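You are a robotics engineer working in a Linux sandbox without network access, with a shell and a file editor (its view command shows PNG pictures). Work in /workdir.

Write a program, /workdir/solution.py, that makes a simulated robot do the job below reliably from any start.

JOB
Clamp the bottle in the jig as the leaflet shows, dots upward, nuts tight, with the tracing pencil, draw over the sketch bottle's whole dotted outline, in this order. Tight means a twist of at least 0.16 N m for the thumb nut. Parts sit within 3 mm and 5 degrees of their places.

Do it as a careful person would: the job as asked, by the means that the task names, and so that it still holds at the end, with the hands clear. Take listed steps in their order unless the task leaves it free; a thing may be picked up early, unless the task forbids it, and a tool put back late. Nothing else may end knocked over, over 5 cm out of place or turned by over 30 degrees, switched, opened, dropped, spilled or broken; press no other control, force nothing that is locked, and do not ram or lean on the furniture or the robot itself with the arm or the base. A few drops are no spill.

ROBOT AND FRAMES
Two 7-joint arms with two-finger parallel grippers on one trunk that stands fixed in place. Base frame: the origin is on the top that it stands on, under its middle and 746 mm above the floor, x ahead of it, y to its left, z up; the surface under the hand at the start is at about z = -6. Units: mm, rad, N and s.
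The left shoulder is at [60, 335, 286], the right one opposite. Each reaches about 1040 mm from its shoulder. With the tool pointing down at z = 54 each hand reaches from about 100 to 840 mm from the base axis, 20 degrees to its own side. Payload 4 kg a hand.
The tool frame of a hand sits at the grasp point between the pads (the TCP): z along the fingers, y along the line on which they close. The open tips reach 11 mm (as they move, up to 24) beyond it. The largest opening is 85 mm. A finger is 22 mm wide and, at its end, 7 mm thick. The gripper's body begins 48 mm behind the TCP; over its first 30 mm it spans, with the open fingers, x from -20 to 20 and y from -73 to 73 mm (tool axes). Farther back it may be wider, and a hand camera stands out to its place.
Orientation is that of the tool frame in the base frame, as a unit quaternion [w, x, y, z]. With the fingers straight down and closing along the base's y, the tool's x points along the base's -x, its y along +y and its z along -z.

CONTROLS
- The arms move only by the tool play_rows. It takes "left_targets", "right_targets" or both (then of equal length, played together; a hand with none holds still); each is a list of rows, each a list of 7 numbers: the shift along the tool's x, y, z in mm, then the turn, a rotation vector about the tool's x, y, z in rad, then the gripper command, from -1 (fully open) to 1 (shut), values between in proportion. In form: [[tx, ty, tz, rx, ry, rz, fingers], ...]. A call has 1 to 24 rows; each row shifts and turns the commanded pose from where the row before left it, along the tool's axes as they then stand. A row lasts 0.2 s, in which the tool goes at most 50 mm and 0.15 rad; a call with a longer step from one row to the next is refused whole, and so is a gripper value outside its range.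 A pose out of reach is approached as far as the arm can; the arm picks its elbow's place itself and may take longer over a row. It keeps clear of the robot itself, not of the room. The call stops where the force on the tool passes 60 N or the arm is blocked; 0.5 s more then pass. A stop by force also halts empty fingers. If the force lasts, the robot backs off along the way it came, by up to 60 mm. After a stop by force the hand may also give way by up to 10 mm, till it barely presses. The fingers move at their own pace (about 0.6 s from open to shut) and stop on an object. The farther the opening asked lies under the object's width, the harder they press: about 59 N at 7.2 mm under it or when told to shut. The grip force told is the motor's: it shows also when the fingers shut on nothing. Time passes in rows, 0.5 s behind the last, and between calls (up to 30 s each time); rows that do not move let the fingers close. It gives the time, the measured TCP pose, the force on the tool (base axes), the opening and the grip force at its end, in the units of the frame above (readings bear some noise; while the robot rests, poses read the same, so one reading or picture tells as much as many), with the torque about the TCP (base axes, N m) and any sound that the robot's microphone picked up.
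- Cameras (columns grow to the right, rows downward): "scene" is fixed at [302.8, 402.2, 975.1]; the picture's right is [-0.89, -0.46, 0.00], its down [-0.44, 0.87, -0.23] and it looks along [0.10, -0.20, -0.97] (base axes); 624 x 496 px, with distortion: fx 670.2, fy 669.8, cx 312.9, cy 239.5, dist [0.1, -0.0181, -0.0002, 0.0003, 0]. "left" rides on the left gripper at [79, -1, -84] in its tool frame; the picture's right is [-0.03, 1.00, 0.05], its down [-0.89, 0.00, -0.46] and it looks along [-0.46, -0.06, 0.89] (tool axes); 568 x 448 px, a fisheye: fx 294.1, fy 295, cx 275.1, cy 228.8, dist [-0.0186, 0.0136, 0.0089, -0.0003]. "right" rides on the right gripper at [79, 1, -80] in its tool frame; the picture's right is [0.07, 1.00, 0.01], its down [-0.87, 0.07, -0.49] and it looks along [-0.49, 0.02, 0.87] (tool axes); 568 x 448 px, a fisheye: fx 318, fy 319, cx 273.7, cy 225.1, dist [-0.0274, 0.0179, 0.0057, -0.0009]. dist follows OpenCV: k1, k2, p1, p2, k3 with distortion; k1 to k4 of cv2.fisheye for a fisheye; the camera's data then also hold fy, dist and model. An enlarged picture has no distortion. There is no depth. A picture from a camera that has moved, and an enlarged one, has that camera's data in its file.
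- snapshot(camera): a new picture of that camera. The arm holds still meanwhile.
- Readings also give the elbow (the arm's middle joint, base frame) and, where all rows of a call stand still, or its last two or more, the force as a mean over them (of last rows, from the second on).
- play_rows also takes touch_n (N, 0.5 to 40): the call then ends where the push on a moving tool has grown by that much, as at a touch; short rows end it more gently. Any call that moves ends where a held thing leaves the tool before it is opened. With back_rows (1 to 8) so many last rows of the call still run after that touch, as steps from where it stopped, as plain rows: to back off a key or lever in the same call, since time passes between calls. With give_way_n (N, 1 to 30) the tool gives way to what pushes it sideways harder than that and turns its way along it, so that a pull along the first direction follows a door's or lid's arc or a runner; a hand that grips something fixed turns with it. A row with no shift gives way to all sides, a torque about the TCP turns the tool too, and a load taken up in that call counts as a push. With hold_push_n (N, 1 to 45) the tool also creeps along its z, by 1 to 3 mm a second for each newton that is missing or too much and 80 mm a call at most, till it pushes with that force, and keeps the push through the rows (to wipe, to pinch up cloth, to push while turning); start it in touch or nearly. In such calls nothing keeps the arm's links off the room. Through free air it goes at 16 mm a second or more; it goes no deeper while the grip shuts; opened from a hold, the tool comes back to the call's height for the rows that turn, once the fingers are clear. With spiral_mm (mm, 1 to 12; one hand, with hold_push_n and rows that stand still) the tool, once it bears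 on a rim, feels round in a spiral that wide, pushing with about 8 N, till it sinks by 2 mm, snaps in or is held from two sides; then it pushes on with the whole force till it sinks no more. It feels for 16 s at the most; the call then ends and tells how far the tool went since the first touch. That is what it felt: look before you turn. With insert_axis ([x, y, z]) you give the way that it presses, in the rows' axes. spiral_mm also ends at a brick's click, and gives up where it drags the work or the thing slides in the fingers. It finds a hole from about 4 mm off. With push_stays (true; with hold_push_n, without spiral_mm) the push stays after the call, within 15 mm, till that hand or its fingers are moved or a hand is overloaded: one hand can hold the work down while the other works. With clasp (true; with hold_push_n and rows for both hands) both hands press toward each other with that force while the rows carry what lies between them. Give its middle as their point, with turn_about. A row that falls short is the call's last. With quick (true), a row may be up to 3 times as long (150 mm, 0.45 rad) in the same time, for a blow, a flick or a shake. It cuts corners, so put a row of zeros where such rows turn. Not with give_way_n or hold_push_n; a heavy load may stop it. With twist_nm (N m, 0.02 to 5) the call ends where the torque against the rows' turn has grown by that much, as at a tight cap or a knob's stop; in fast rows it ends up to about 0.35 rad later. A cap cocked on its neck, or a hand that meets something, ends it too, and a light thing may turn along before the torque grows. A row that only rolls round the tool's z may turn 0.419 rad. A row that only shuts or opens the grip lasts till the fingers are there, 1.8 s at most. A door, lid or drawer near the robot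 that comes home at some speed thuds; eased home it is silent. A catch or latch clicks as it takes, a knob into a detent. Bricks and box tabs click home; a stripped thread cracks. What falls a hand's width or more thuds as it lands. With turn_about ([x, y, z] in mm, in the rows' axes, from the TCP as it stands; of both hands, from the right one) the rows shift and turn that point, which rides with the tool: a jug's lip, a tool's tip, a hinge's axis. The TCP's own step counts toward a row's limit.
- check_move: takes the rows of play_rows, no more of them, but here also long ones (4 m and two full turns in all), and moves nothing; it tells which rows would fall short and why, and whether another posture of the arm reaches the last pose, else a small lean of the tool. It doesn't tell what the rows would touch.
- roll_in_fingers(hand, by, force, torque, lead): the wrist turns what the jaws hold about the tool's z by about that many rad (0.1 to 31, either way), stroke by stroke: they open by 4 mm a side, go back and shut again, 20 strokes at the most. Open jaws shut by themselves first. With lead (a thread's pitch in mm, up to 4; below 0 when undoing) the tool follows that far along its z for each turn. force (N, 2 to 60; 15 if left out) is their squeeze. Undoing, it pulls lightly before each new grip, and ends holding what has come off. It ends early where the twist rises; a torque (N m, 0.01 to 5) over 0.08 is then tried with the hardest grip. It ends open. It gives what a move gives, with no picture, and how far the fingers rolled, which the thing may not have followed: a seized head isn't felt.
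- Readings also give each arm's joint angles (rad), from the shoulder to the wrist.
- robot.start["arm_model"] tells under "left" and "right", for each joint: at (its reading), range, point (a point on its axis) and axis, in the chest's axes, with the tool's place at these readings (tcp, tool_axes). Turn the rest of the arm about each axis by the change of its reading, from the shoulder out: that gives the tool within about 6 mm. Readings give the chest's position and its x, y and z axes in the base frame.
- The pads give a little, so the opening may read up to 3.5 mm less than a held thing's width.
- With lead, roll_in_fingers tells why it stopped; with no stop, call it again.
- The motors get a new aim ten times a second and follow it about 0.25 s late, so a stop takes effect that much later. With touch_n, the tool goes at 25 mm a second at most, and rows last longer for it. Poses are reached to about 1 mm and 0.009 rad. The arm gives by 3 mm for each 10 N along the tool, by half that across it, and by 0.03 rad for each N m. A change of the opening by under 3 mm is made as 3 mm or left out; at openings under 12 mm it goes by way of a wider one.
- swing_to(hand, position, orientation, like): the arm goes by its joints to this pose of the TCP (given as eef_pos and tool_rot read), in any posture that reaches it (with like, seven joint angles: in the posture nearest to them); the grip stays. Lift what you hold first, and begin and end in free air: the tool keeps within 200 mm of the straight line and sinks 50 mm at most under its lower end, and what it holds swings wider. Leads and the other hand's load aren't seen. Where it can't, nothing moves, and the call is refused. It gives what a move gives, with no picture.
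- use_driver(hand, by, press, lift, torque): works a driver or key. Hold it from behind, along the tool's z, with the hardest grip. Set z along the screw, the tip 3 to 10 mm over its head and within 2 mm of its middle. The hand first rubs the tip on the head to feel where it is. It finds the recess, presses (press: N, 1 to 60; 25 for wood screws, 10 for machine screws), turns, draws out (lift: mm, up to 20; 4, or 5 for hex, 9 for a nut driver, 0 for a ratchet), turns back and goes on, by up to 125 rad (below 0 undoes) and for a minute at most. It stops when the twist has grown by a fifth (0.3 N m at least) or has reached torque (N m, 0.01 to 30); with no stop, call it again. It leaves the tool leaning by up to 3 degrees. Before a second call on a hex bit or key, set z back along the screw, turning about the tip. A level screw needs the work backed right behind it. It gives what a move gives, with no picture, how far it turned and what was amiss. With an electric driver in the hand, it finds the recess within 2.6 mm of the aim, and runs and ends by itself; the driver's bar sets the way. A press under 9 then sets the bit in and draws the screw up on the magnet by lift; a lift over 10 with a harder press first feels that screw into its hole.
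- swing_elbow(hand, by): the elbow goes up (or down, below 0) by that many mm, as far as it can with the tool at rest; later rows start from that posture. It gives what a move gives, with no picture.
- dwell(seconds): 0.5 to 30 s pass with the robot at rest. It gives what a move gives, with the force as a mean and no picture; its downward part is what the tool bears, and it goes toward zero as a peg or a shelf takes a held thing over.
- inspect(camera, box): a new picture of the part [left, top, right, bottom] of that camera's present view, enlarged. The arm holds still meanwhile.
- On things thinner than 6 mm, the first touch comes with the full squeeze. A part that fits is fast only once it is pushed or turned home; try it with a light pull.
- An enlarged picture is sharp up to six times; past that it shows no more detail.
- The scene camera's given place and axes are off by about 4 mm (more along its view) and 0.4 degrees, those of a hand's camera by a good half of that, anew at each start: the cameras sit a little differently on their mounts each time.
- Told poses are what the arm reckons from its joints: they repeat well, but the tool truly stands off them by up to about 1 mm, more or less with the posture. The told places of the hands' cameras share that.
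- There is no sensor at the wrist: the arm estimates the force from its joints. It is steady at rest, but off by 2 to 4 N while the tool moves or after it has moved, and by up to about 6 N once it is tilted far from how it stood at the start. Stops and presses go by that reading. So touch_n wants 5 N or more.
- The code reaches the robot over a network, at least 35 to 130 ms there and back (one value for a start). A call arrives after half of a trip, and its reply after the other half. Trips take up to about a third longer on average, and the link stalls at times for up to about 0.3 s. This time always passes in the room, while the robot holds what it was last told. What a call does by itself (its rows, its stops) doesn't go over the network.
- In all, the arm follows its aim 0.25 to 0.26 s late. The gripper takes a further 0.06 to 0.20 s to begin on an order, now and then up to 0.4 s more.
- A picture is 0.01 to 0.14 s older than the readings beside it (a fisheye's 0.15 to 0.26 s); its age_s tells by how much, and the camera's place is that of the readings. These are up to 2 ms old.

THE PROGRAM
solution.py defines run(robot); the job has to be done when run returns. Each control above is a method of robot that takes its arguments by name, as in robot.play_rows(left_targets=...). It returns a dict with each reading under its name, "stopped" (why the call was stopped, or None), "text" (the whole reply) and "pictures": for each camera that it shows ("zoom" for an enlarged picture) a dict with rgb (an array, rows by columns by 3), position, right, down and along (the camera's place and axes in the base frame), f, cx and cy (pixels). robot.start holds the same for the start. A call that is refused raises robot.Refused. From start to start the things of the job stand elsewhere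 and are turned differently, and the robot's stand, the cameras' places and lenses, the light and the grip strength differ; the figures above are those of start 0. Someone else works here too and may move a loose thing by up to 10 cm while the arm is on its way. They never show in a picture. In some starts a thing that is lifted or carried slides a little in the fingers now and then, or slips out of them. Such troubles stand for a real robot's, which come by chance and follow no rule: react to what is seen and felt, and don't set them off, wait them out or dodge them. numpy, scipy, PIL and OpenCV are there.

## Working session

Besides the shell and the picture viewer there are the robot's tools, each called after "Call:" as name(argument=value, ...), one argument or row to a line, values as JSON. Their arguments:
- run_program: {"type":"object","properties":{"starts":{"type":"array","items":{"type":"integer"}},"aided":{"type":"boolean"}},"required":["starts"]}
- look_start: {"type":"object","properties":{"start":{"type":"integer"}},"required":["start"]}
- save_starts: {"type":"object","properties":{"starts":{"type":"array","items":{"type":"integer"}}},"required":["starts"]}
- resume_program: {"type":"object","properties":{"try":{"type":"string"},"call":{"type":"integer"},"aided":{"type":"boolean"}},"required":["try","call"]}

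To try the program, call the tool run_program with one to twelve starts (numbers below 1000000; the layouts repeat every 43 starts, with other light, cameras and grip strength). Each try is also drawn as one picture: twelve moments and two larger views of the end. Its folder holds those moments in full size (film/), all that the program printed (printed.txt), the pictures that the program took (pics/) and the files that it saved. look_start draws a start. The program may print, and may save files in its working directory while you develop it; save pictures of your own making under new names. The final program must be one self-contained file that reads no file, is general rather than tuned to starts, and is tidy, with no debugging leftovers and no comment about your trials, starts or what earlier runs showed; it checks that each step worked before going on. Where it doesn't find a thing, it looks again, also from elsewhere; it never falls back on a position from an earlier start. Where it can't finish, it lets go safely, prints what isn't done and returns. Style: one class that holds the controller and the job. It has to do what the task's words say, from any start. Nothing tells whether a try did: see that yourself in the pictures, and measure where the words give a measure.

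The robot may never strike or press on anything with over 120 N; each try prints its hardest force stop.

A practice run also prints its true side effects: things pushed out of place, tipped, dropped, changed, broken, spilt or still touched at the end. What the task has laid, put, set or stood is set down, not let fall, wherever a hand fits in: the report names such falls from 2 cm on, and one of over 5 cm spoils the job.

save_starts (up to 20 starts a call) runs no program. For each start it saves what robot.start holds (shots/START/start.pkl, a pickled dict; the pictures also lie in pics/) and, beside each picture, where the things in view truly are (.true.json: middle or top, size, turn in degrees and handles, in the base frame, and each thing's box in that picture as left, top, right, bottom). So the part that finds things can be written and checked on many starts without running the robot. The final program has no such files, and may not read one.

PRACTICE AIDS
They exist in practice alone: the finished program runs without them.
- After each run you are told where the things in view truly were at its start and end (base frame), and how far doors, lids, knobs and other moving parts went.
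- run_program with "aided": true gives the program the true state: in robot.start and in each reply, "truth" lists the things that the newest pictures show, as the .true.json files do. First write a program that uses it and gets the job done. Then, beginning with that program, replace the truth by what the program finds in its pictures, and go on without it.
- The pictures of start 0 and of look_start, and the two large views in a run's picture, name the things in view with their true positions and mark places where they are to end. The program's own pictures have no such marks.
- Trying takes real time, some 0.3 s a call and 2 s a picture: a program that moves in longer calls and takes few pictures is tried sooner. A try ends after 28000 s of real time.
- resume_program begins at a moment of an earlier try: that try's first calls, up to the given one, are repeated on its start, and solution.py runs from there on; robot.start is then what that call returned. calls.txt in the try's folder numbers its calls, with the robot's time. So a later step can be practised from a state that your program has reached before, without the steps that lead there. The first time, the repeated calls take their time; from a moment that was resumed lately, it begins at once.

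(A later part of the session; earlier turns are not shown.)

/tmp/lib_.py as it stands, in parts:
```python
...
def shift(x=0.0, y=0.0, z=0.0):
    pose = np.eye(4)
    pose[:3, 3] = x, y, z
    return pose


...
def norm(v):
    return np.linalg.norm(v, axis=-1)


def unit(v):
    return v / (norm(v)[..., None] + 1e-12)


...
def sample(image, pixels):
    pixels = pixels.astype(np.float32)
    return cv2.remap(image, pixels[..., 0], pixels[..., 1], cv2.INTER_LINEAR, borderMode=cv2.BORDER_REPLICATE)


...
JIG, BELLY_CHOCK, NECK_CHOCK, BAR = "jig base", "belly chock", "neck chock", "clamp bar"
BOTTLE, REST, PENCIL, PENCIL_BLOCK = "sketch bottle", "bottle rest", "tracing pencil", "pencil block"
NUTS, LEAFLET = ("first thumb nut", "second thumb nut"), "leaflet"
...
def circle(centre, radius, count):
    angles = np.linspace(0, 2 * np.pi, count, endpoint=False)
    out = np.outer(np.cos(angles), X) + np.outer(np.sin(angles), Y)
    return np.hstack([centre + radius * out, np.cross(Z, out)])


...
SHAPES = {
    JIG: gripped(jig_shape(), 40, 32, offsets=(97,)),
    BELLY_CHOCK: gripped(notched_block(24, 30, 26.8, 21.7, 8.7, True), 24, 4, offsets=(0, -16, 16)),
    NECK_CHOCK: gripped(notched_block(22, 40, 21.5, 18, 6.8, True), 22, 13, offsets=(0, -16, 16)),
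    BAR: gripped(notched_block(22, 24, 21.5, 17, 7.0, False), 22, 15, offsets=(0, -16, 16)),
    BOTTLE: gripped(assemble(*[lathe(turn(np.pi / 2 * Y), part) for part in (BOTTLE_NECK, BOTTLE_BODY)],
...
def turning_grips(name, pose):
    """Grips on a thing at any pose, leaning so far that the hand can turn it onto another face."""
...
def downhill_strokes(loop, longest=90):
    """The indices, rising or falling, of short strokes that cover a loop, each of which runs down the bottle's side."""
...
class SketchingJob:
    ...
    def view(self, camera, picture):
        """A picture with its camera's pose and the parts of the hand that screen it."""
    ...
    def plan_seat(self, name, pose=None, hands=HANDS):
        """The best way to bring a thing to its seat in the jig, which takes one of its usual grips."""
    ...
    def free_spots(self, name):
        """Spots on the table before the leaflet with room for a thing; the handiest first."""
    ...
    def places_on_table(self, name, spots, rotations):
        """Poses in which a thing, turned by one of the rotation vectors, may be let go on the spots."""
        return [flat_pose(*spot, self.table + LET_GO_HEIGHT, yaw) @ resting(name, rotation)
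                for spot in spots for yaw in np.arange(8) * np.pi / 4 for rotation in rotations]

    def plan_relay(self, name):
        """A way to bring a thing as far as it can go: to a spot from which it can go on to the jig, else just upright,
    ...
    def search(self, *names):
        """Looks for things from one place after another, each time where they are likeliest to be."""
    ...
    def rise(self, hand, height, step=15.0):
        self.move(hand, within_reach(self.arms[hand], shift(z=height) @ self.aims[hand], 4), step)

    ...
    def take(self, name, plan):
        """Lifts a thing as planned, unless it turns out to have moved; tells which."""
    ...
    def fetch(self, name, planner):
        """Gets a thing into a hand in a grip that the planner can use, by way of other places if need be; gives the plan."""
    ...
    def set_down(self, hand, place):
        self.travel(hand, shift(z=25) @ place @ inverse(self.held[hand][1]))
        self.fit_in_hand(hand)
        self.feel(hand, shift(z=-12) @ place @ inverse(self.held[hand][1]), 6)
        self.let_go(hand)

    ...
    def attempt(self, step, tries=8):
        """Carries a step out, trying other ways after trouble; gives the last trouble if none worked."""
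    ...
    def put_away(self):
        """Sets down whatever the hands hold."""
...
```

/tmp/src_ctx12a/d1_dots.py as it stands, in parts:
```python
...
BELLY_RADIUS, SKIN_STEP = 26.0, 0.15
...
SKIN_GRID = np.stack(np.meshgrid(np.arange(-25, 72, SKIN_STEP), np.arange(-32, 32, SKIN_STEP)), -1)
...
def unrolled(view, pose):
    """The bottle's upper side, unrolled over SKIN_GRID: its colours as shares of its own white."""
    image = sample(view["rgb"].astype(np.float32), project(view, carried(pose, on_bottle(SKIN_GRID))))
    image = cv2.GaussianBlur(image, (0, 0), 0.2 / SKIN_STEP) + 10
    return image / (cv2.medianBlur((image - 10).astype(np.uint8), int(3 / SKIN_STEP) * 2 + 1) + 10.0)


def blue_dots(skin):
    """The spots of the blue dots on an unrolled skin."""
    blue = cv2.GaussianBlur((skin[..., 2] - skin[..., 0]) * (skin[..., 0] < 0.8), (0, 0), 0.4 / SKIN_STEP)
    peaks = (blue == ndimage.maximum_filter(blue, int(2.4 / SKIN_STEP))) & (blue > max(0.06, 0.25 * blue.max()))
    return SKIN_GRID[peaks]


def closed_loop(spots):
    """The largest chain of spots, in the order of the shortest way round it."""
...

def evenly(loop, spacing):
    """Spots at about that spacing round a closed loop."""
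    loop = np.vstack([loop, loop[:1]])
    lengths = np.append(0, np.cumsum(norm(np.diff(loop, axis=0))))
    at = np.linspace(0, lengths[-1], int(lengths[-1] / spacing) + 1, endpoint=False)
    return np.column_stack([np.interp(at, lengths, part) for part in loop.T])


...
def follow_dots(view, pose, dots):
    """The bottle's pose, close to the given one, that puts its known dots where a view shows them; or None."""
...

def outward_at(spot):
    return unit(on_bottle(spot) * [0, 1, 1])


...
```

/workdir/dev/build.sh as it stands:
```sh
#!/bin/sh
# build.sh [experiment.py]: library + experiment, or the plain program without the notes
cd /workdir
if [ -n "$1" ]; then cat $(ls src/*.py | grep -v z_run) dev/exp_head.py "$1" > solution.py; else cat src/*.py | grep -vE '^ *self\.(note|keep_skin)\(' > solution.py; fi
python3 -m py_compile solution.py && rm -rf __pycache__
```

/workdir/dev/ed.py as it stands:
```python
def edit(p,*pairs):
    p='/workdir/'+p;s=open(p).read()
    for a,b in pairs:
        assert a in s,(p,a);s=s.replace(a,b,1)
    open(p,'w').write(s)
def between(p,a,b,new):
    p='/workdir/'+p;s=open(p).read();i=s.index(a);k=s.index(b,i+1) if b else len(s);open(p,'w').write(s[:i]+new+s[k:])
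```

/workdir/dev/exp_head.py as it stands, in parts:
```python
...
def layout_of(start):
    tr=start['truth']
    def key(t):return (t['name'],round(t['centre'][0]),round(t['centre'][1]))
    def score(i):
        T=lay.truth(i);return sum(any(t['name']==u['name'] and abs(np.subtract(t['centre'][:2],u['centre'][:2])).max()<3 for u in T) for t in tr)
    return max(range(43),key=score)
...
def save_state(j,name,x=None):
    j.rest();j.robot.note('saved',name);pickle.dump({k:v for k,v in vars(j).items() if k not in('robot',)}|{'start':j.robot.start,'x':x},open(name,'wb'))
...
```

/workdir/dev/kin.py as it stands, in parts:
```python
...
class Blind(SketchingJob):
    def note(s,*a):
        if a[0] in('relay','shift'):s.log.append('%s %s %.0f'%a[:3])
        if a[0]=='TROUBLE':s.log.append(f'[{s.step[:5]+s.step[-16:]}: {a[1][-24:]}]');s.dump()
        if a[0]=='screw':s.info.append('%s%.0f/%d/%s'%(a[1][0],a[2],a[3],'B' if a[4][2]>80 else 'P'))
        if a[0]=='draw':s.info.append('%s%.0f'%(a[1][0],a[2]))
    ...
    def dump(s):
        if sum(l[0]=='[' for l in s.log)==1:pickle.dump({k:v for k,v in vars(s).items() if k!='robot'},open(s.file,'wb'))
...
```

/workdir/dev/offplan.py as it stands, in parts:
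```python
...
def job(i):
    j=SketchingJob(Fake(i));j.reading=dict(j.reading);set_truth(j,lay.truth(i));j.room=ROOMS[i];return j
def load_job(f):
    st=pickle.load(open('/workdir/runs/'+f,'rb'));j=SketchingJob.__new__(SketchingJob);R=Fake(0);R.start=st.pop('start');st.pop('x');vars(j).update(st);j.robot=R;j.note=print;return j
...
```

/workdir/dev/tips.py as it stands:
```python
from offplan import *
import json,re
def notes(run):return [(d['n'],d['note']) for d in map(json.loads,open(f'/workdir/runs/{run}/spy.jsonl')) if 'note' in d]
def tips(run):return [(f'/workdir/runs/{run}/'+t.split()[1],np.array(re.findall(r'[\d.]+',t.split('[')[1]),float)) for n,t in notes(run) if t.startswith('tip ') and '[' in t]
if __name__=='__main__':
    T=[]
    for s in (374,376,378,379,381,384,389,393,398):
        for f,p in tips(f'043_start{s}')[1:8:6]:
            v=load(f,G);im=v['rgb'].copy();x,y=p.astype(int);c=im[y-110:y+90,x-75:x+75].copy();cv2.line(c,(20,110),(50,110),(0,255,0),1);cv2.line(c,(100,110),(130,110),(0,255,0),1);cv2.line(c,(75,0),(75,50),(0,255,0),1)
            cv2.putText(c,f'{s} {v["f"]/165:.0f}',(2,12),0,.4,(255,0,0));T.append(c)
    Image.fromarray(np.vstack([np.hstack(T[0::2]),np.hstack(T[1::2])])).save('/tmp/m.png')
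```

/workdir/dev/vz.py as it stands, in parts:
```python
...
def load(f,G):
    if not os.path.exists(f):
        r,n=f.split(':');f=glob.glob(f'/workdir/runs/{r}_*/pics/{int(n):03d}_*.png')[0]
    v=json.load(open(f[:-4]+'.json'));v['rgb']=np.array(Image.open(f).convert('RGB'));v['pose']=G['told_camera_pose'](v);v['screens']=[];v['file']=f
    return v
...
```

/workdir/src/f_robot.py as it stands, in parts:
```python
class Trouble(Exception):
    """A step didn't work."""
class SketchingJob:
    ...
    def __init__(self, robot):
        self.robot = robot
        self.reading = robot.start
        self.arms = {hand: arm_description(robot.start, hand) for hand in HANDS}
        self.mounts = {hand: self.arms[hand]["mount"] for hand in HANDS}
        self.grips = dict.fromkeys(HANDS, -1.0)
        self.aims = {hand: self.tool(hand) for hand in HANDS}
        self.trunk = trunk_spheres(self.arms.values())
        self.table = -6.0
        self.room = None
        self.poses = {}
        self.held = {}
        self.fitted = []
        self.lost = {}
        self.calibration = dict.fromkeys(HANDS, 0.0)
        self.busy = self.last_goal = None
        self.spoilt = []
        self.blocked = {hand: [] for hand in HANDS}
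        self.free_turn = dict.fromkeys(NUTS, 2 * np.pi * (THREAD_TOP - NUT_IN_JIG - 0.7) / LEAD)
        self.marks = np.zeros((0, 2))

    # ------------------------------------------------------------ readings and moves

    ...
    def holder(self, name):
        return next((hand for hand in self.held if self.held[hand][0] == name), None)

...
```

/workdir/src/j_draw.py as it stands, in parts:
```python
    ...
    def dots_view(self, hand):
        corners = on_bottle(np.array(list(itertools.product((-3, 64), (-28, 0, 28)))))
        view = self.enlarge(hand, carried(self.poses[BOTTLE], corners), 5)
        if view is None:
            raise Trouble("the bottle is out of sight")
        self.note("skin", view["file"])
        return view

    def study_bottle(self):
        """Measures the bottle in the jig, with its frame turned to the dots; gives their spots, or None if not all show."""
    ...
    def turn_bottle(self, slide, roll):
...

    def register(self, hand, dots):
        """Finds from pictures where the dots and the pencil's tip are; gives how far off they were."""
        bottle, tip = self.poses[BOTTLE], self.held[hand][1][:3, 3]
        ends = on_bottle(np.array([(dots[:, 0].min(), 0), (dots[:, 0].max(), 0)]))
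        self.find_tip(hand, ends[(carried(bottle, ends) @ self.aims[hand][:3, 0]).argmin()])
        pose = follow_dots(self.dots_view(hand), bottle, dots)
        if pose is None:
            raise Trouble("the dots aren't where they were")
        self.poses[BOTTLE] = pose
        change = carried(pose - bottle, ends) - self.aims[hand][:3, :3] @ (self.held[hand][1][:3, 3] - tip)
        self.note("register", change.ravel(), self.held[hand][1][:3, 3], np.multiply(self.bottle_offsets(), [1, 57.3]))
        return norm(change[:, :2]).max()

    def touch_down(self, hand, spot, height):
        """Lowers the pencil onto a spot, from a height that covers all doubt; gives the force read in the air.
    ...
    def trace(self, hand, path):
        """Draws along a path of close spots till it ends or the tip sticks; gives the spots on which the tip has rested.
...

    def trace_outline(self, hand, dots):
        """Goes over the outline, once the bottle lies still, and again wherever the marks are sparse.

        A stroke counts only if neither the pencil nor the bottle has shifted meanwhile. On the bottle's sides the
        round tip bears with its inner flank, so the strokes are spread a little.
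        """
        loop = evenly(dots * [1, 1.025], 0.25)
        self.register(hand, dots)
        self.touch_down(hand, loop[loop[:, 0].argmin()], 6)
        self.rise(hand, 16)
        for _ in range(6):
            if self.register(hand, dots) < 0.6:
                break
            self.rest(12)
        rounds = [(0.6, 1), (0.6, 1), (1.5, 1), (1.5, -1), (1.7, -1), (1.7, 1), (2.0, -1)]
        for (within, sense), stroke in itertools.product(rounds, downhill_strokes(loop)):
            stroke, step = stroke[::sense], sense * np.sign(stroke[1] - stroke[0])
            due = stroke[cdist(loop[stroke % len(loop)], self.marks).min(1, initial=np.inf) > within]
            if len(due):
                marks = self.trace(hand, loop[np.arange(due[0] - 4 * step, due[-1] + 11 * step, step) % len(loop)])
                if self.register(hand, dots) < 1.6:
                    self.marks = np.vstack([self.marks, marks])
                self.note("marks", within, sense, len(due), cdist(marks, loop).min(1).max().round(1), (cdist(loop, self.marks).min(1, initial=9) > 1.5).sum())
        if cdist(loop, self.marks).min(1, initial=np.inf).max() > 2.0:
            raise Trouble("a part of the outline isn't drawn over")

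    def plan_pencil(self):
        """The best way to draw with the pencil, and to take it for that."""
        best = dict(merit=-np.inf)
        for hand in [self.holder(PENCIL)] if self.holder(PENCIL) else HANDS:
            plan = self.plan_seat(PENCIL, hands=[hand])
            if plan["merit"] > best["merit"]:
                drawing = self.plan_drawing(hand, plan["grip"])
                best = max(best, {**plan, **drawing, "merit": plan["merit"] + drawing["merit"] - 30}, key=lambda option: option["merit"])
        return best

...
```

View /tmp/m.png

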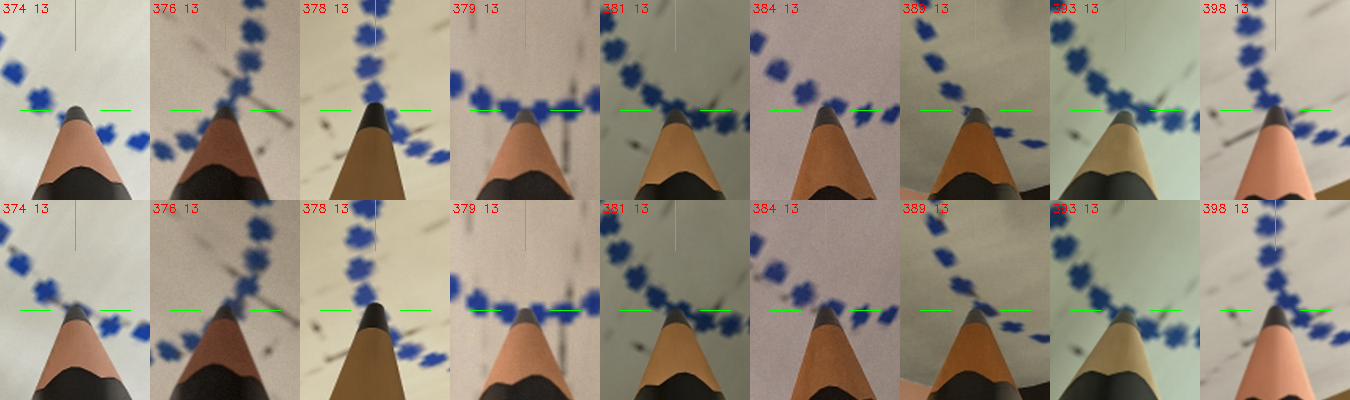

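```bash
cd /workdir/dev; export OMP_NUM_THREADS=1; grep -n "^def sample" -A6 ../src/*.py | cut -d- -f3-; python3 - <<'E'
from ed import *
edit('src/d1_dots.py',('''def evenly(loop, spacing):
    """Spots at about that spacing round a closed loop."""
    loop = np.vstack([loop, loop[:1]])
    lengths = np.append(0, np.cumsum(norm(np.diff(loop, axis=0))))
    at = np.linspace(0, lengths[-1], int(lengths[-1] / spacing) + 1, endpoint=False)
    return np.column_stack([np.interp(at, lengths, part) for part in loop.T])
''','''def evenly(path, spacing):
    """Spots at about that spacing along a path."""
    lengths = np.append(0, np.cumsum(norm(np.diff(path, axis=0))))
    at = np.linspace(0, lengths[-1], int(lengths[-1] / spacing) + 1, endpoint=False)
    return np.column_stack([np.interp(at, lengths, part) for part in np.transpose(path)])
'''),('''def outward_at(''','''def line_offsets(before, after, marks):
    """Where two skins show a new line beside a stroke's marks: each as a spot, the direction across it and the offset."""
    blank = ndimage.minimum_filter(before.min(-1), 5) > 0.88
    darker = ((before - after).mean(-1).clip(-0.2, 0.2) * blank).astype(np.float32)
    path, offsets = evenly(marks, 0.25), np.arange(-4.5, 4.5, 0.1)
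    for piece in np.array_split(path, len(path) // 24) if len(path) > 24 else ():
        across = unit(piece[-1] - piece[0])[::-1] * [1, -1]
        cells = (piece[:, None] + np.outer(offsets, across) - SKIN_GRID[0, 0]) / SKIN_STEP
        weight = sample(blank.astype(np.float32), cells).mean(0)
        profile = ndimage.gaussian_filter1d(sample(darker, cells).mean(0) / (weight + 0.15), 3)
        offset = offsets[profile.argmax()]
        if profile.max() > 0.015 + 2 * np.abs(profile[np.abs(offsets - offset) > 1.5]).max():
            yield *piece.mean(0), *across, offset


def line_drift(offsets, spots):
    """How far beside the spots the pencil's line comes out, by a smooth fit to the offsets seen so far."""
    places, across, sizes = np.split(np.reshape(offsets, (-1, 5)), [2, 4], axis=1)
    among, toward = [np.exp(-cdist(some / [60, 28], places / [60, 28]) ** 2) for some in (places, spots)]
    return toward @ (across * np.linalg.solve(among * (across @ across.T) + 0.4 * np.eye(len(places)), sizes))


def outward_at('''))
E
cat > t_line.py <<'E'
from tips import *
def replay(run):
    j=load_job(run+'/end.pkl');N=[t for _,t in notes(run)];k=next(i for i,t in enumerate(N) if t.startswith('draw '));hand=N[k].split()[1]
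    c=sum(t.startswith('bottle ') for t in N[:k]);sk=cv2.imread(f'../runs/{run}/skin{c}.png')[...,::-1].astype(np.float32)/200
    dots=closed_loop(blue_dots(sk));dots=dots-[0,dots[:,1].mean()];pose=j.poses[BOTTLE];M=j.marks;out=[];skin=None;cnt=None
    for t in N[k:]:
        if t.startswith('STEP'):break
        if t.startswith('trace '):cnt=len(t.split('[')[-1].strip('] ').split())+1
        if t.startswith('skin '):
            v=load(f'../runs/{run}/'+t.split()[1],G);v=j.view(hand,v);p=follow_dots(v,pose,dots);pose=pose if p is None else p;before,skin=skin,unrolled(v,pose)
        if t.startswith('register') and cnt:
            ch=np.array(t.split('[')[1].split(']')[0].split(),float).reshape(2,3)
            if norm(ch[:,:2]).max()<1.6:out.append((before.astype(np.float16),skin.astype(np.float16),M[:cnt]));M=M[cnt:]
            cnt=None
    return dots,out,len(M)
if __name__=='__main__':
    T=[]
    for s in (374,376,378,379,381,384,389,393,398):
        f=f'/tmp/line{s}.pkl'
        if not os.path.exists(f):pickle.dump(replay(f'043_start{s}'),open(f,'wb'))
        dots,out,left=pickle.load(open(f,'rb'));O=[];res=[];n=0
        for b,a,m in out:
            o=list(line_offsets(b.astype(float),a.astype(float),m));n+=len(evenly(m,.25))//24
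            for r in np.reshape(o,(-1,5)):res.append(r[4]-line_drift(O,r[None,:2])[0]@r[2:4])
            O+=o
        O=np.reshape(O,(-1,5));print(s,'left',left,'strokes',len(out),'seen',len(O),'/',n,'rms %.2f max %.1f; predicted rms %.2f max %.1f; drift max %.1f'%(np.sqrt(np.mean(O[:,4]**2)),abs(O[:,4]).max(),np.sqrt(np.mean(np.square(res))),np.abs(res).max(),norm(line_drift(O,dots)).max()))
        im=(out[-1][1].astype(float)*200).clip(0,255).astype(np.uint8).copy();c=lambda p:tuple(((p-SKIN_GRID[0,0])/SKIN_STEP).round().astype(int).tolist())
        for r in O:cv2.circle(im,c(r[:2]+r[2:4]*r[4]),2,(255,0,0),-1)
        for p in dots+line_drift(O,dots):cv2.circle(im,c(p),2,(0,200,0),-1)
        T.append(im[45:385,160:600])
    Image.fromarray(np.vstack([np.hstack(T[i:i+3]) for i in(0,3,6)])).save('/tmp/m.png')
E
python3 t_line.py
```

```text
../src/a_geometry.py:131:def sample(image, pixels):
    pixels = pixels.astype(np.float32)
    return cv2.remap(image, pixels[..., 0], pixels[..., 1], cv2.INTER_LINEAR, borderMode=cv2.BORDER_REPLICATE)


def tones(view, blur):
    """The smoothed logarithm of a view's colours, in which contrast doesn't depend on the light."""
374 left 0 strokes 23 seen 15 / 44 rms 0.73 max 1.4; predicted rms 0.52 max 1.3; drift max 1.1
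376 left 0 strokes 23 seen 14 / 45 rms 0.60 max 1.1; predicted rms 0.56 max 1.0; drift max 0.8
378 left 0 strokes 29 seen 22 / 47 rms 1.69 max 3.1; predicted rms 0.99 max 2.5; drift max 2.6
379 left 0 strokes 21 seen 20 / 48 rms 0.96 max 1.6; predicted rms 0.72 max 1.4; drift max 1.3
381 left 0 strokes 25 seen 27 / 46 rms 0.84 max 1.6; predicted rms 0.48 max 1.3; drift max 1.4
384 left 0 strokes 24 seen 21 / 41 rms 1.09 max 1.8; predicted rms 0.56 max 1.6; drift max 1.5
389 left 0 strokes 22 seen 9 / 52 rms 1.15 max 2.3; predicted rms 1.24 max 3.0; drift max 1.1
393 left 0 strokes 21 seen 21 / 44 rms 1.04 max 1.7; predicted rms 0.62 max 1.6; drift max 1.4
398 left 0 strokes 22 seen 22 / 43 rms 0.86 max 1.6; predicted rms 0.57 max 1.1; drift max 1.2
```

View /tmp/m.png

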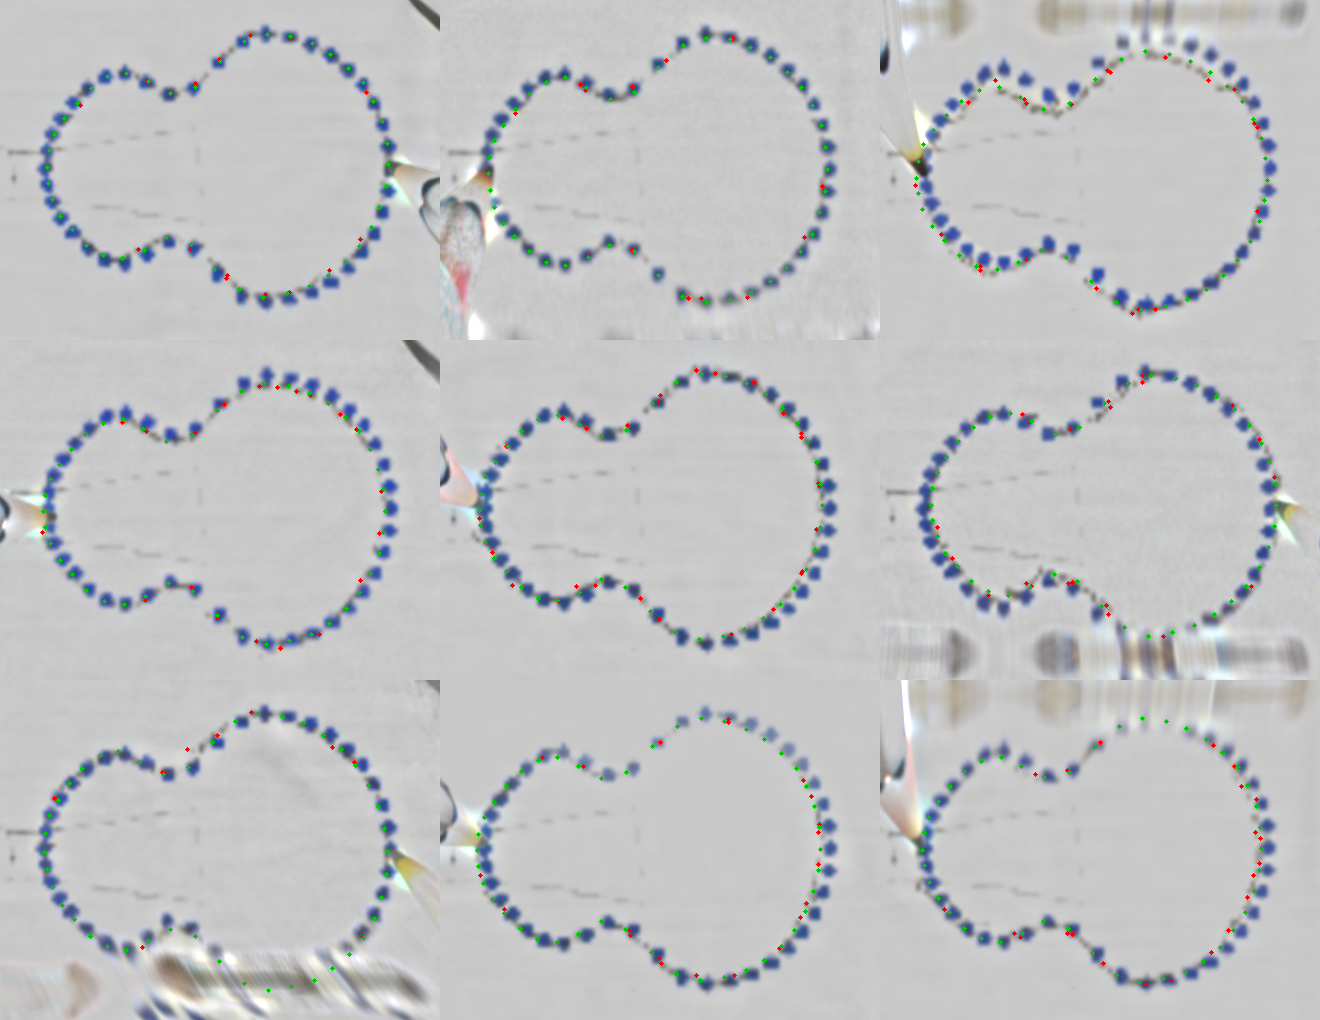

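```bash
cd /workdir/dev; export OMP_NUM_THREADS=1; grep -n "evenly(" ../src/*.py | cut -c1-120; python3 - <<'E'
from ed import *
edit('src/j_draw.py',('''        pose = follow_dots(self.dots_view(hand), bottle, dots)
        if pose is None:
            raise Trouble("the dots aren't where they were")
        self.poses[BOTTLE] = pose
''','''        view = self.dots_view(hand)
        pose = follow_dots(view, bottle, dots)
        if pose is None:
            raise Trouble("the dots aren't where they were")
        self.poses[BOTTLE], self.skin = pose, unrolled(view, pose)
'''))
between('src/j_draw.py','    def trace_outline(','    def plan_pencil(','''    def trace_outline(self, hand, dots):
        """Goes over the outline, once the bottle lies still, and again wherever the marks are sparse.

        A stroke counts only if neither the pencil nor the bottle has shifted meanwhile. Where the line is seen to
        come out beside the tip's way, the next strokes make up for that. On the bottle's sides the round tip bears
        with its inner flank, so the strokes are spread a little from the first.
        """
        loop = evenly([*dots, dots[0]], 0.25)
        self.register(hand, dots)
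        self.touch_down(hand, loop[loop[:, 0].argmin()], 6)
        self.rise(hand, 16)
        for _ in range(6):
            if self.register(hand, dots) < 0.6:
                break
            self.rest(12)
        rounds = [(0.6, 1), (0.6, 1), (1.5, 1), (1.5, -1), (1.7, -1), (1.7, 1), (2.0, -1)]
        strokes = sorted(downhill_strokes(loop), key=lambda stroke: abs(loop[stroke[-1] % len(loop), 1]))
        earlier, marks, offsets, spread = self.marks, np.zeros((0, 2)), [], np.array([1, 1.025])
        for (within, sense), stroke in itertools.product(rounds, strokes):
            stroke, step = stroke[::sense], sense * np.sign(stroke[1] - stroke[0])
            due = stroke[cdist(loop[stroke % len(loop)], self.marks).min(1, initial=np.inf) > within]
            if len(due):
                path, before = loop[np.arange(due[0] - 4 * step, due[-1] + 11 * step, step) % len(loop)], self.skin
                fresh = np.reshape(self.trace(hand, (path - line_drift(offsets, path)) * spread), (-1, 2)) / spread
                if self.register(hand, dots) < 1.6:
                    marks, offsets = np.vstack([marks, fresh]), [*offsets, *line_offsets(before, self.skin, fresh)]
                    self.marks = np.vstack([earlier, marks + line_drift(offsets, marks)])
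                self.note("marks", within, sense, len(due), len(offsets), norm(line_drift(offsets, loop)).max().round(1), (cdist(loop, self.marks).min(1, initial=9) > 1.5).sum())
        if cdist(loop, self.marks).min(1, initial=np.inf).max() > 2.2:
            raise Trouble("a part of the outline isn't drawn over")

''')
edit('src/f_robot.py',('''        self.marks = np.zeros((0, 2))
''','''        self.marks = np.zeros((0, 2))
        self.skin = None
'''))
E
cat > x_upset.py <<'E'
class Late(Exception):pass
class Job(Noted):
    def rest(s,*a):
        if s.reading['time']>800 and not getattr(s,'late',0):s.late=1;raise Late()
        super().rest(*a)
    def lay(s,name,rots):
        if name in s.lost:s.search(name)
        P=s.poses.get(name);g=SHAPES[name]['grips']+([] if P is None else turning_grips(name,P))
        plan=s.plan(name,P,g,s.places_on_table(name,s.free_spots(name),rots));s.note('lay',name,plan['merit'])
        if 'hand' not in plan:raise Trouble('no lay')
        if not(s.holder(name) or s.take(name,plan)):raise Trouble('moved')
        s.set_down(plan['hand'],plan['place'])
def run(robot):
    import traceback
    i=layout_of(robot.start);robot=Spy(robot);j=Job(robot);E=[np.pi/2*Y,-np.pi/2*Y];D=[np.pi*Y];S=[np.pi/2*X,-np.pi/2*X]
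    name,seq=CASES[i]
    try:
        j.attempt(j.survey,2)
        for k in seq:
            j.note('STEP lay',k,round(j.reading['time']));j.attempt(partial(j.lay,name,dict(E=E,D=D,S=S,U=[0*X])[k]),2)
        j.lost[name]=j.poses.pop(name);save_state(j,'upset.pkl');j.note('STEP recover',round(j.reading['time']))
        if name==PENCIL:r=j.attempt(j.put_pencil_back,3)
        elif name==BOTTLE:
            for n in(BELLY_CHOCK,NECK_CHOCK,BOTTLE):r=j.attempt(partial(j.mount,n),3)
            j.study_bottle();j.turn_bottle(0,.7);r=j.attempt(j.align_bottle,2)
        elif name in NUTS or name==BAR:r=j.attempt(lambda:j.fetch(name,partial(j.plan_seat,name)),3);j.put_away()
        else:r=j.attempt(partial(j.mount,name),3)
        print(name,seq,r);j.note('DONE',r,round(j.reading['time']))
    except Exception:r=traceback.format_exc();robot.note('CRASH',r);print('CRASH',r[-100:])
    j.late=1;save_state(j,'end.pkl')
CASES={0:(NUTS[0],'ED'),12:(NUTS[0],'ED'),5:(NUTS[1],'ED'),29:(NUTS[1],'E'),3:(BAR,'ES'),11:(BELLY_CHOCK,'ED'),39:(NECK_CHOCK,'ES'),2:(PENCIL,'E'),8:(PENCIL,'E'),1:(BOTTLE,'U')}
E
python3 - <<'E'
from offplan import *
for i,n in((0,NUTS[0]),(2,PENCIL),(8,PENCIL),(3,BAR),(1,BOTTLE)):
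    j=job(i);P=j.poses[n];p=j.plan(n,P,SHAPES[n]['grips']+turning_grips(n,P),j.places_on_table(n,j.free_spots(n),[np.pi/2*Y,-np.pi/2*Y] if n!=BOTTLE else [0*X]));print(n,p['merit'],end=' ')
    if 'hand' in p:
        j.poses[n]=shift(z=-7)@p['place'];print(j.plan_relay(n)['merit'],j.plan_seat(n)['merit'])
        if i==0:P=j.poses[n];print(j.plan(n,P,turning_grips(n,P),j.places_on_table(n,j.free_spots(n),[np.pi*Y]))['merit'])
print(line_drift([],np.ones((2,2))), list(line_offsets(np.ones((400,600,3)),np.ones((400,600,3)),np.ones((1,2)))))
E
```

```text
../src/d1_dots.py:71:def evenly(path, spacing):
../src/d1_dots.py:112:    path, offsets = evenly(marks, 0.25), np.arange(-4.5, 4.5, 0.1)
../src/j_draw.py:164:        loop = evenly(dots * [1, 1.025], 0.25)
first thumb nut 13.032690465434223 13.18387798535495 -inf
-inf
tracing pencil 5.19177254603394 19.0 -inf
tracing pencil 19.0 19.0 -inf
clamp bar 9.0 19.0 9.0
sketch bottle 21.0 27.0 27.0
[[0. 0.]
 [0. 0.]] []
```

```bash
cd /workdir/dev; export OMP_NUM_THREADS=1; python3 - <<'E'
from ed import *
edit('src/j_draw.py',('np.reshape(self.trace(hand, (path - line_drift(offsets, path)) * spread), (-1, 2)) / spread','self.trace(hand, (path - line_drift(offsets, path)) * spread) / spread'))
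edit('dev/x_upset.py',("s.places_on_table(name,s.free_spots(name),rots))","[shift(z=9*(name in NUTS and len(rots)==1))@p for p in s.places_on_table(name,s.free_spots(name),rots)])"),("1:(BOTTLE,'U')}","1:(BOTTLE,'U'),31:(BOTTLE,''),42:(BOTTLE,'')}"))
E
./build.sh dev/x_upset.py && echo ok; nohup sh -c 'python3 kin.py 0 > /tmp/kin0.txt 2>&1; python3 kin.py 2 > /tmp/kin2.txt 2>&1' > /dev/null 2>&1 &
```

```text
ok
```

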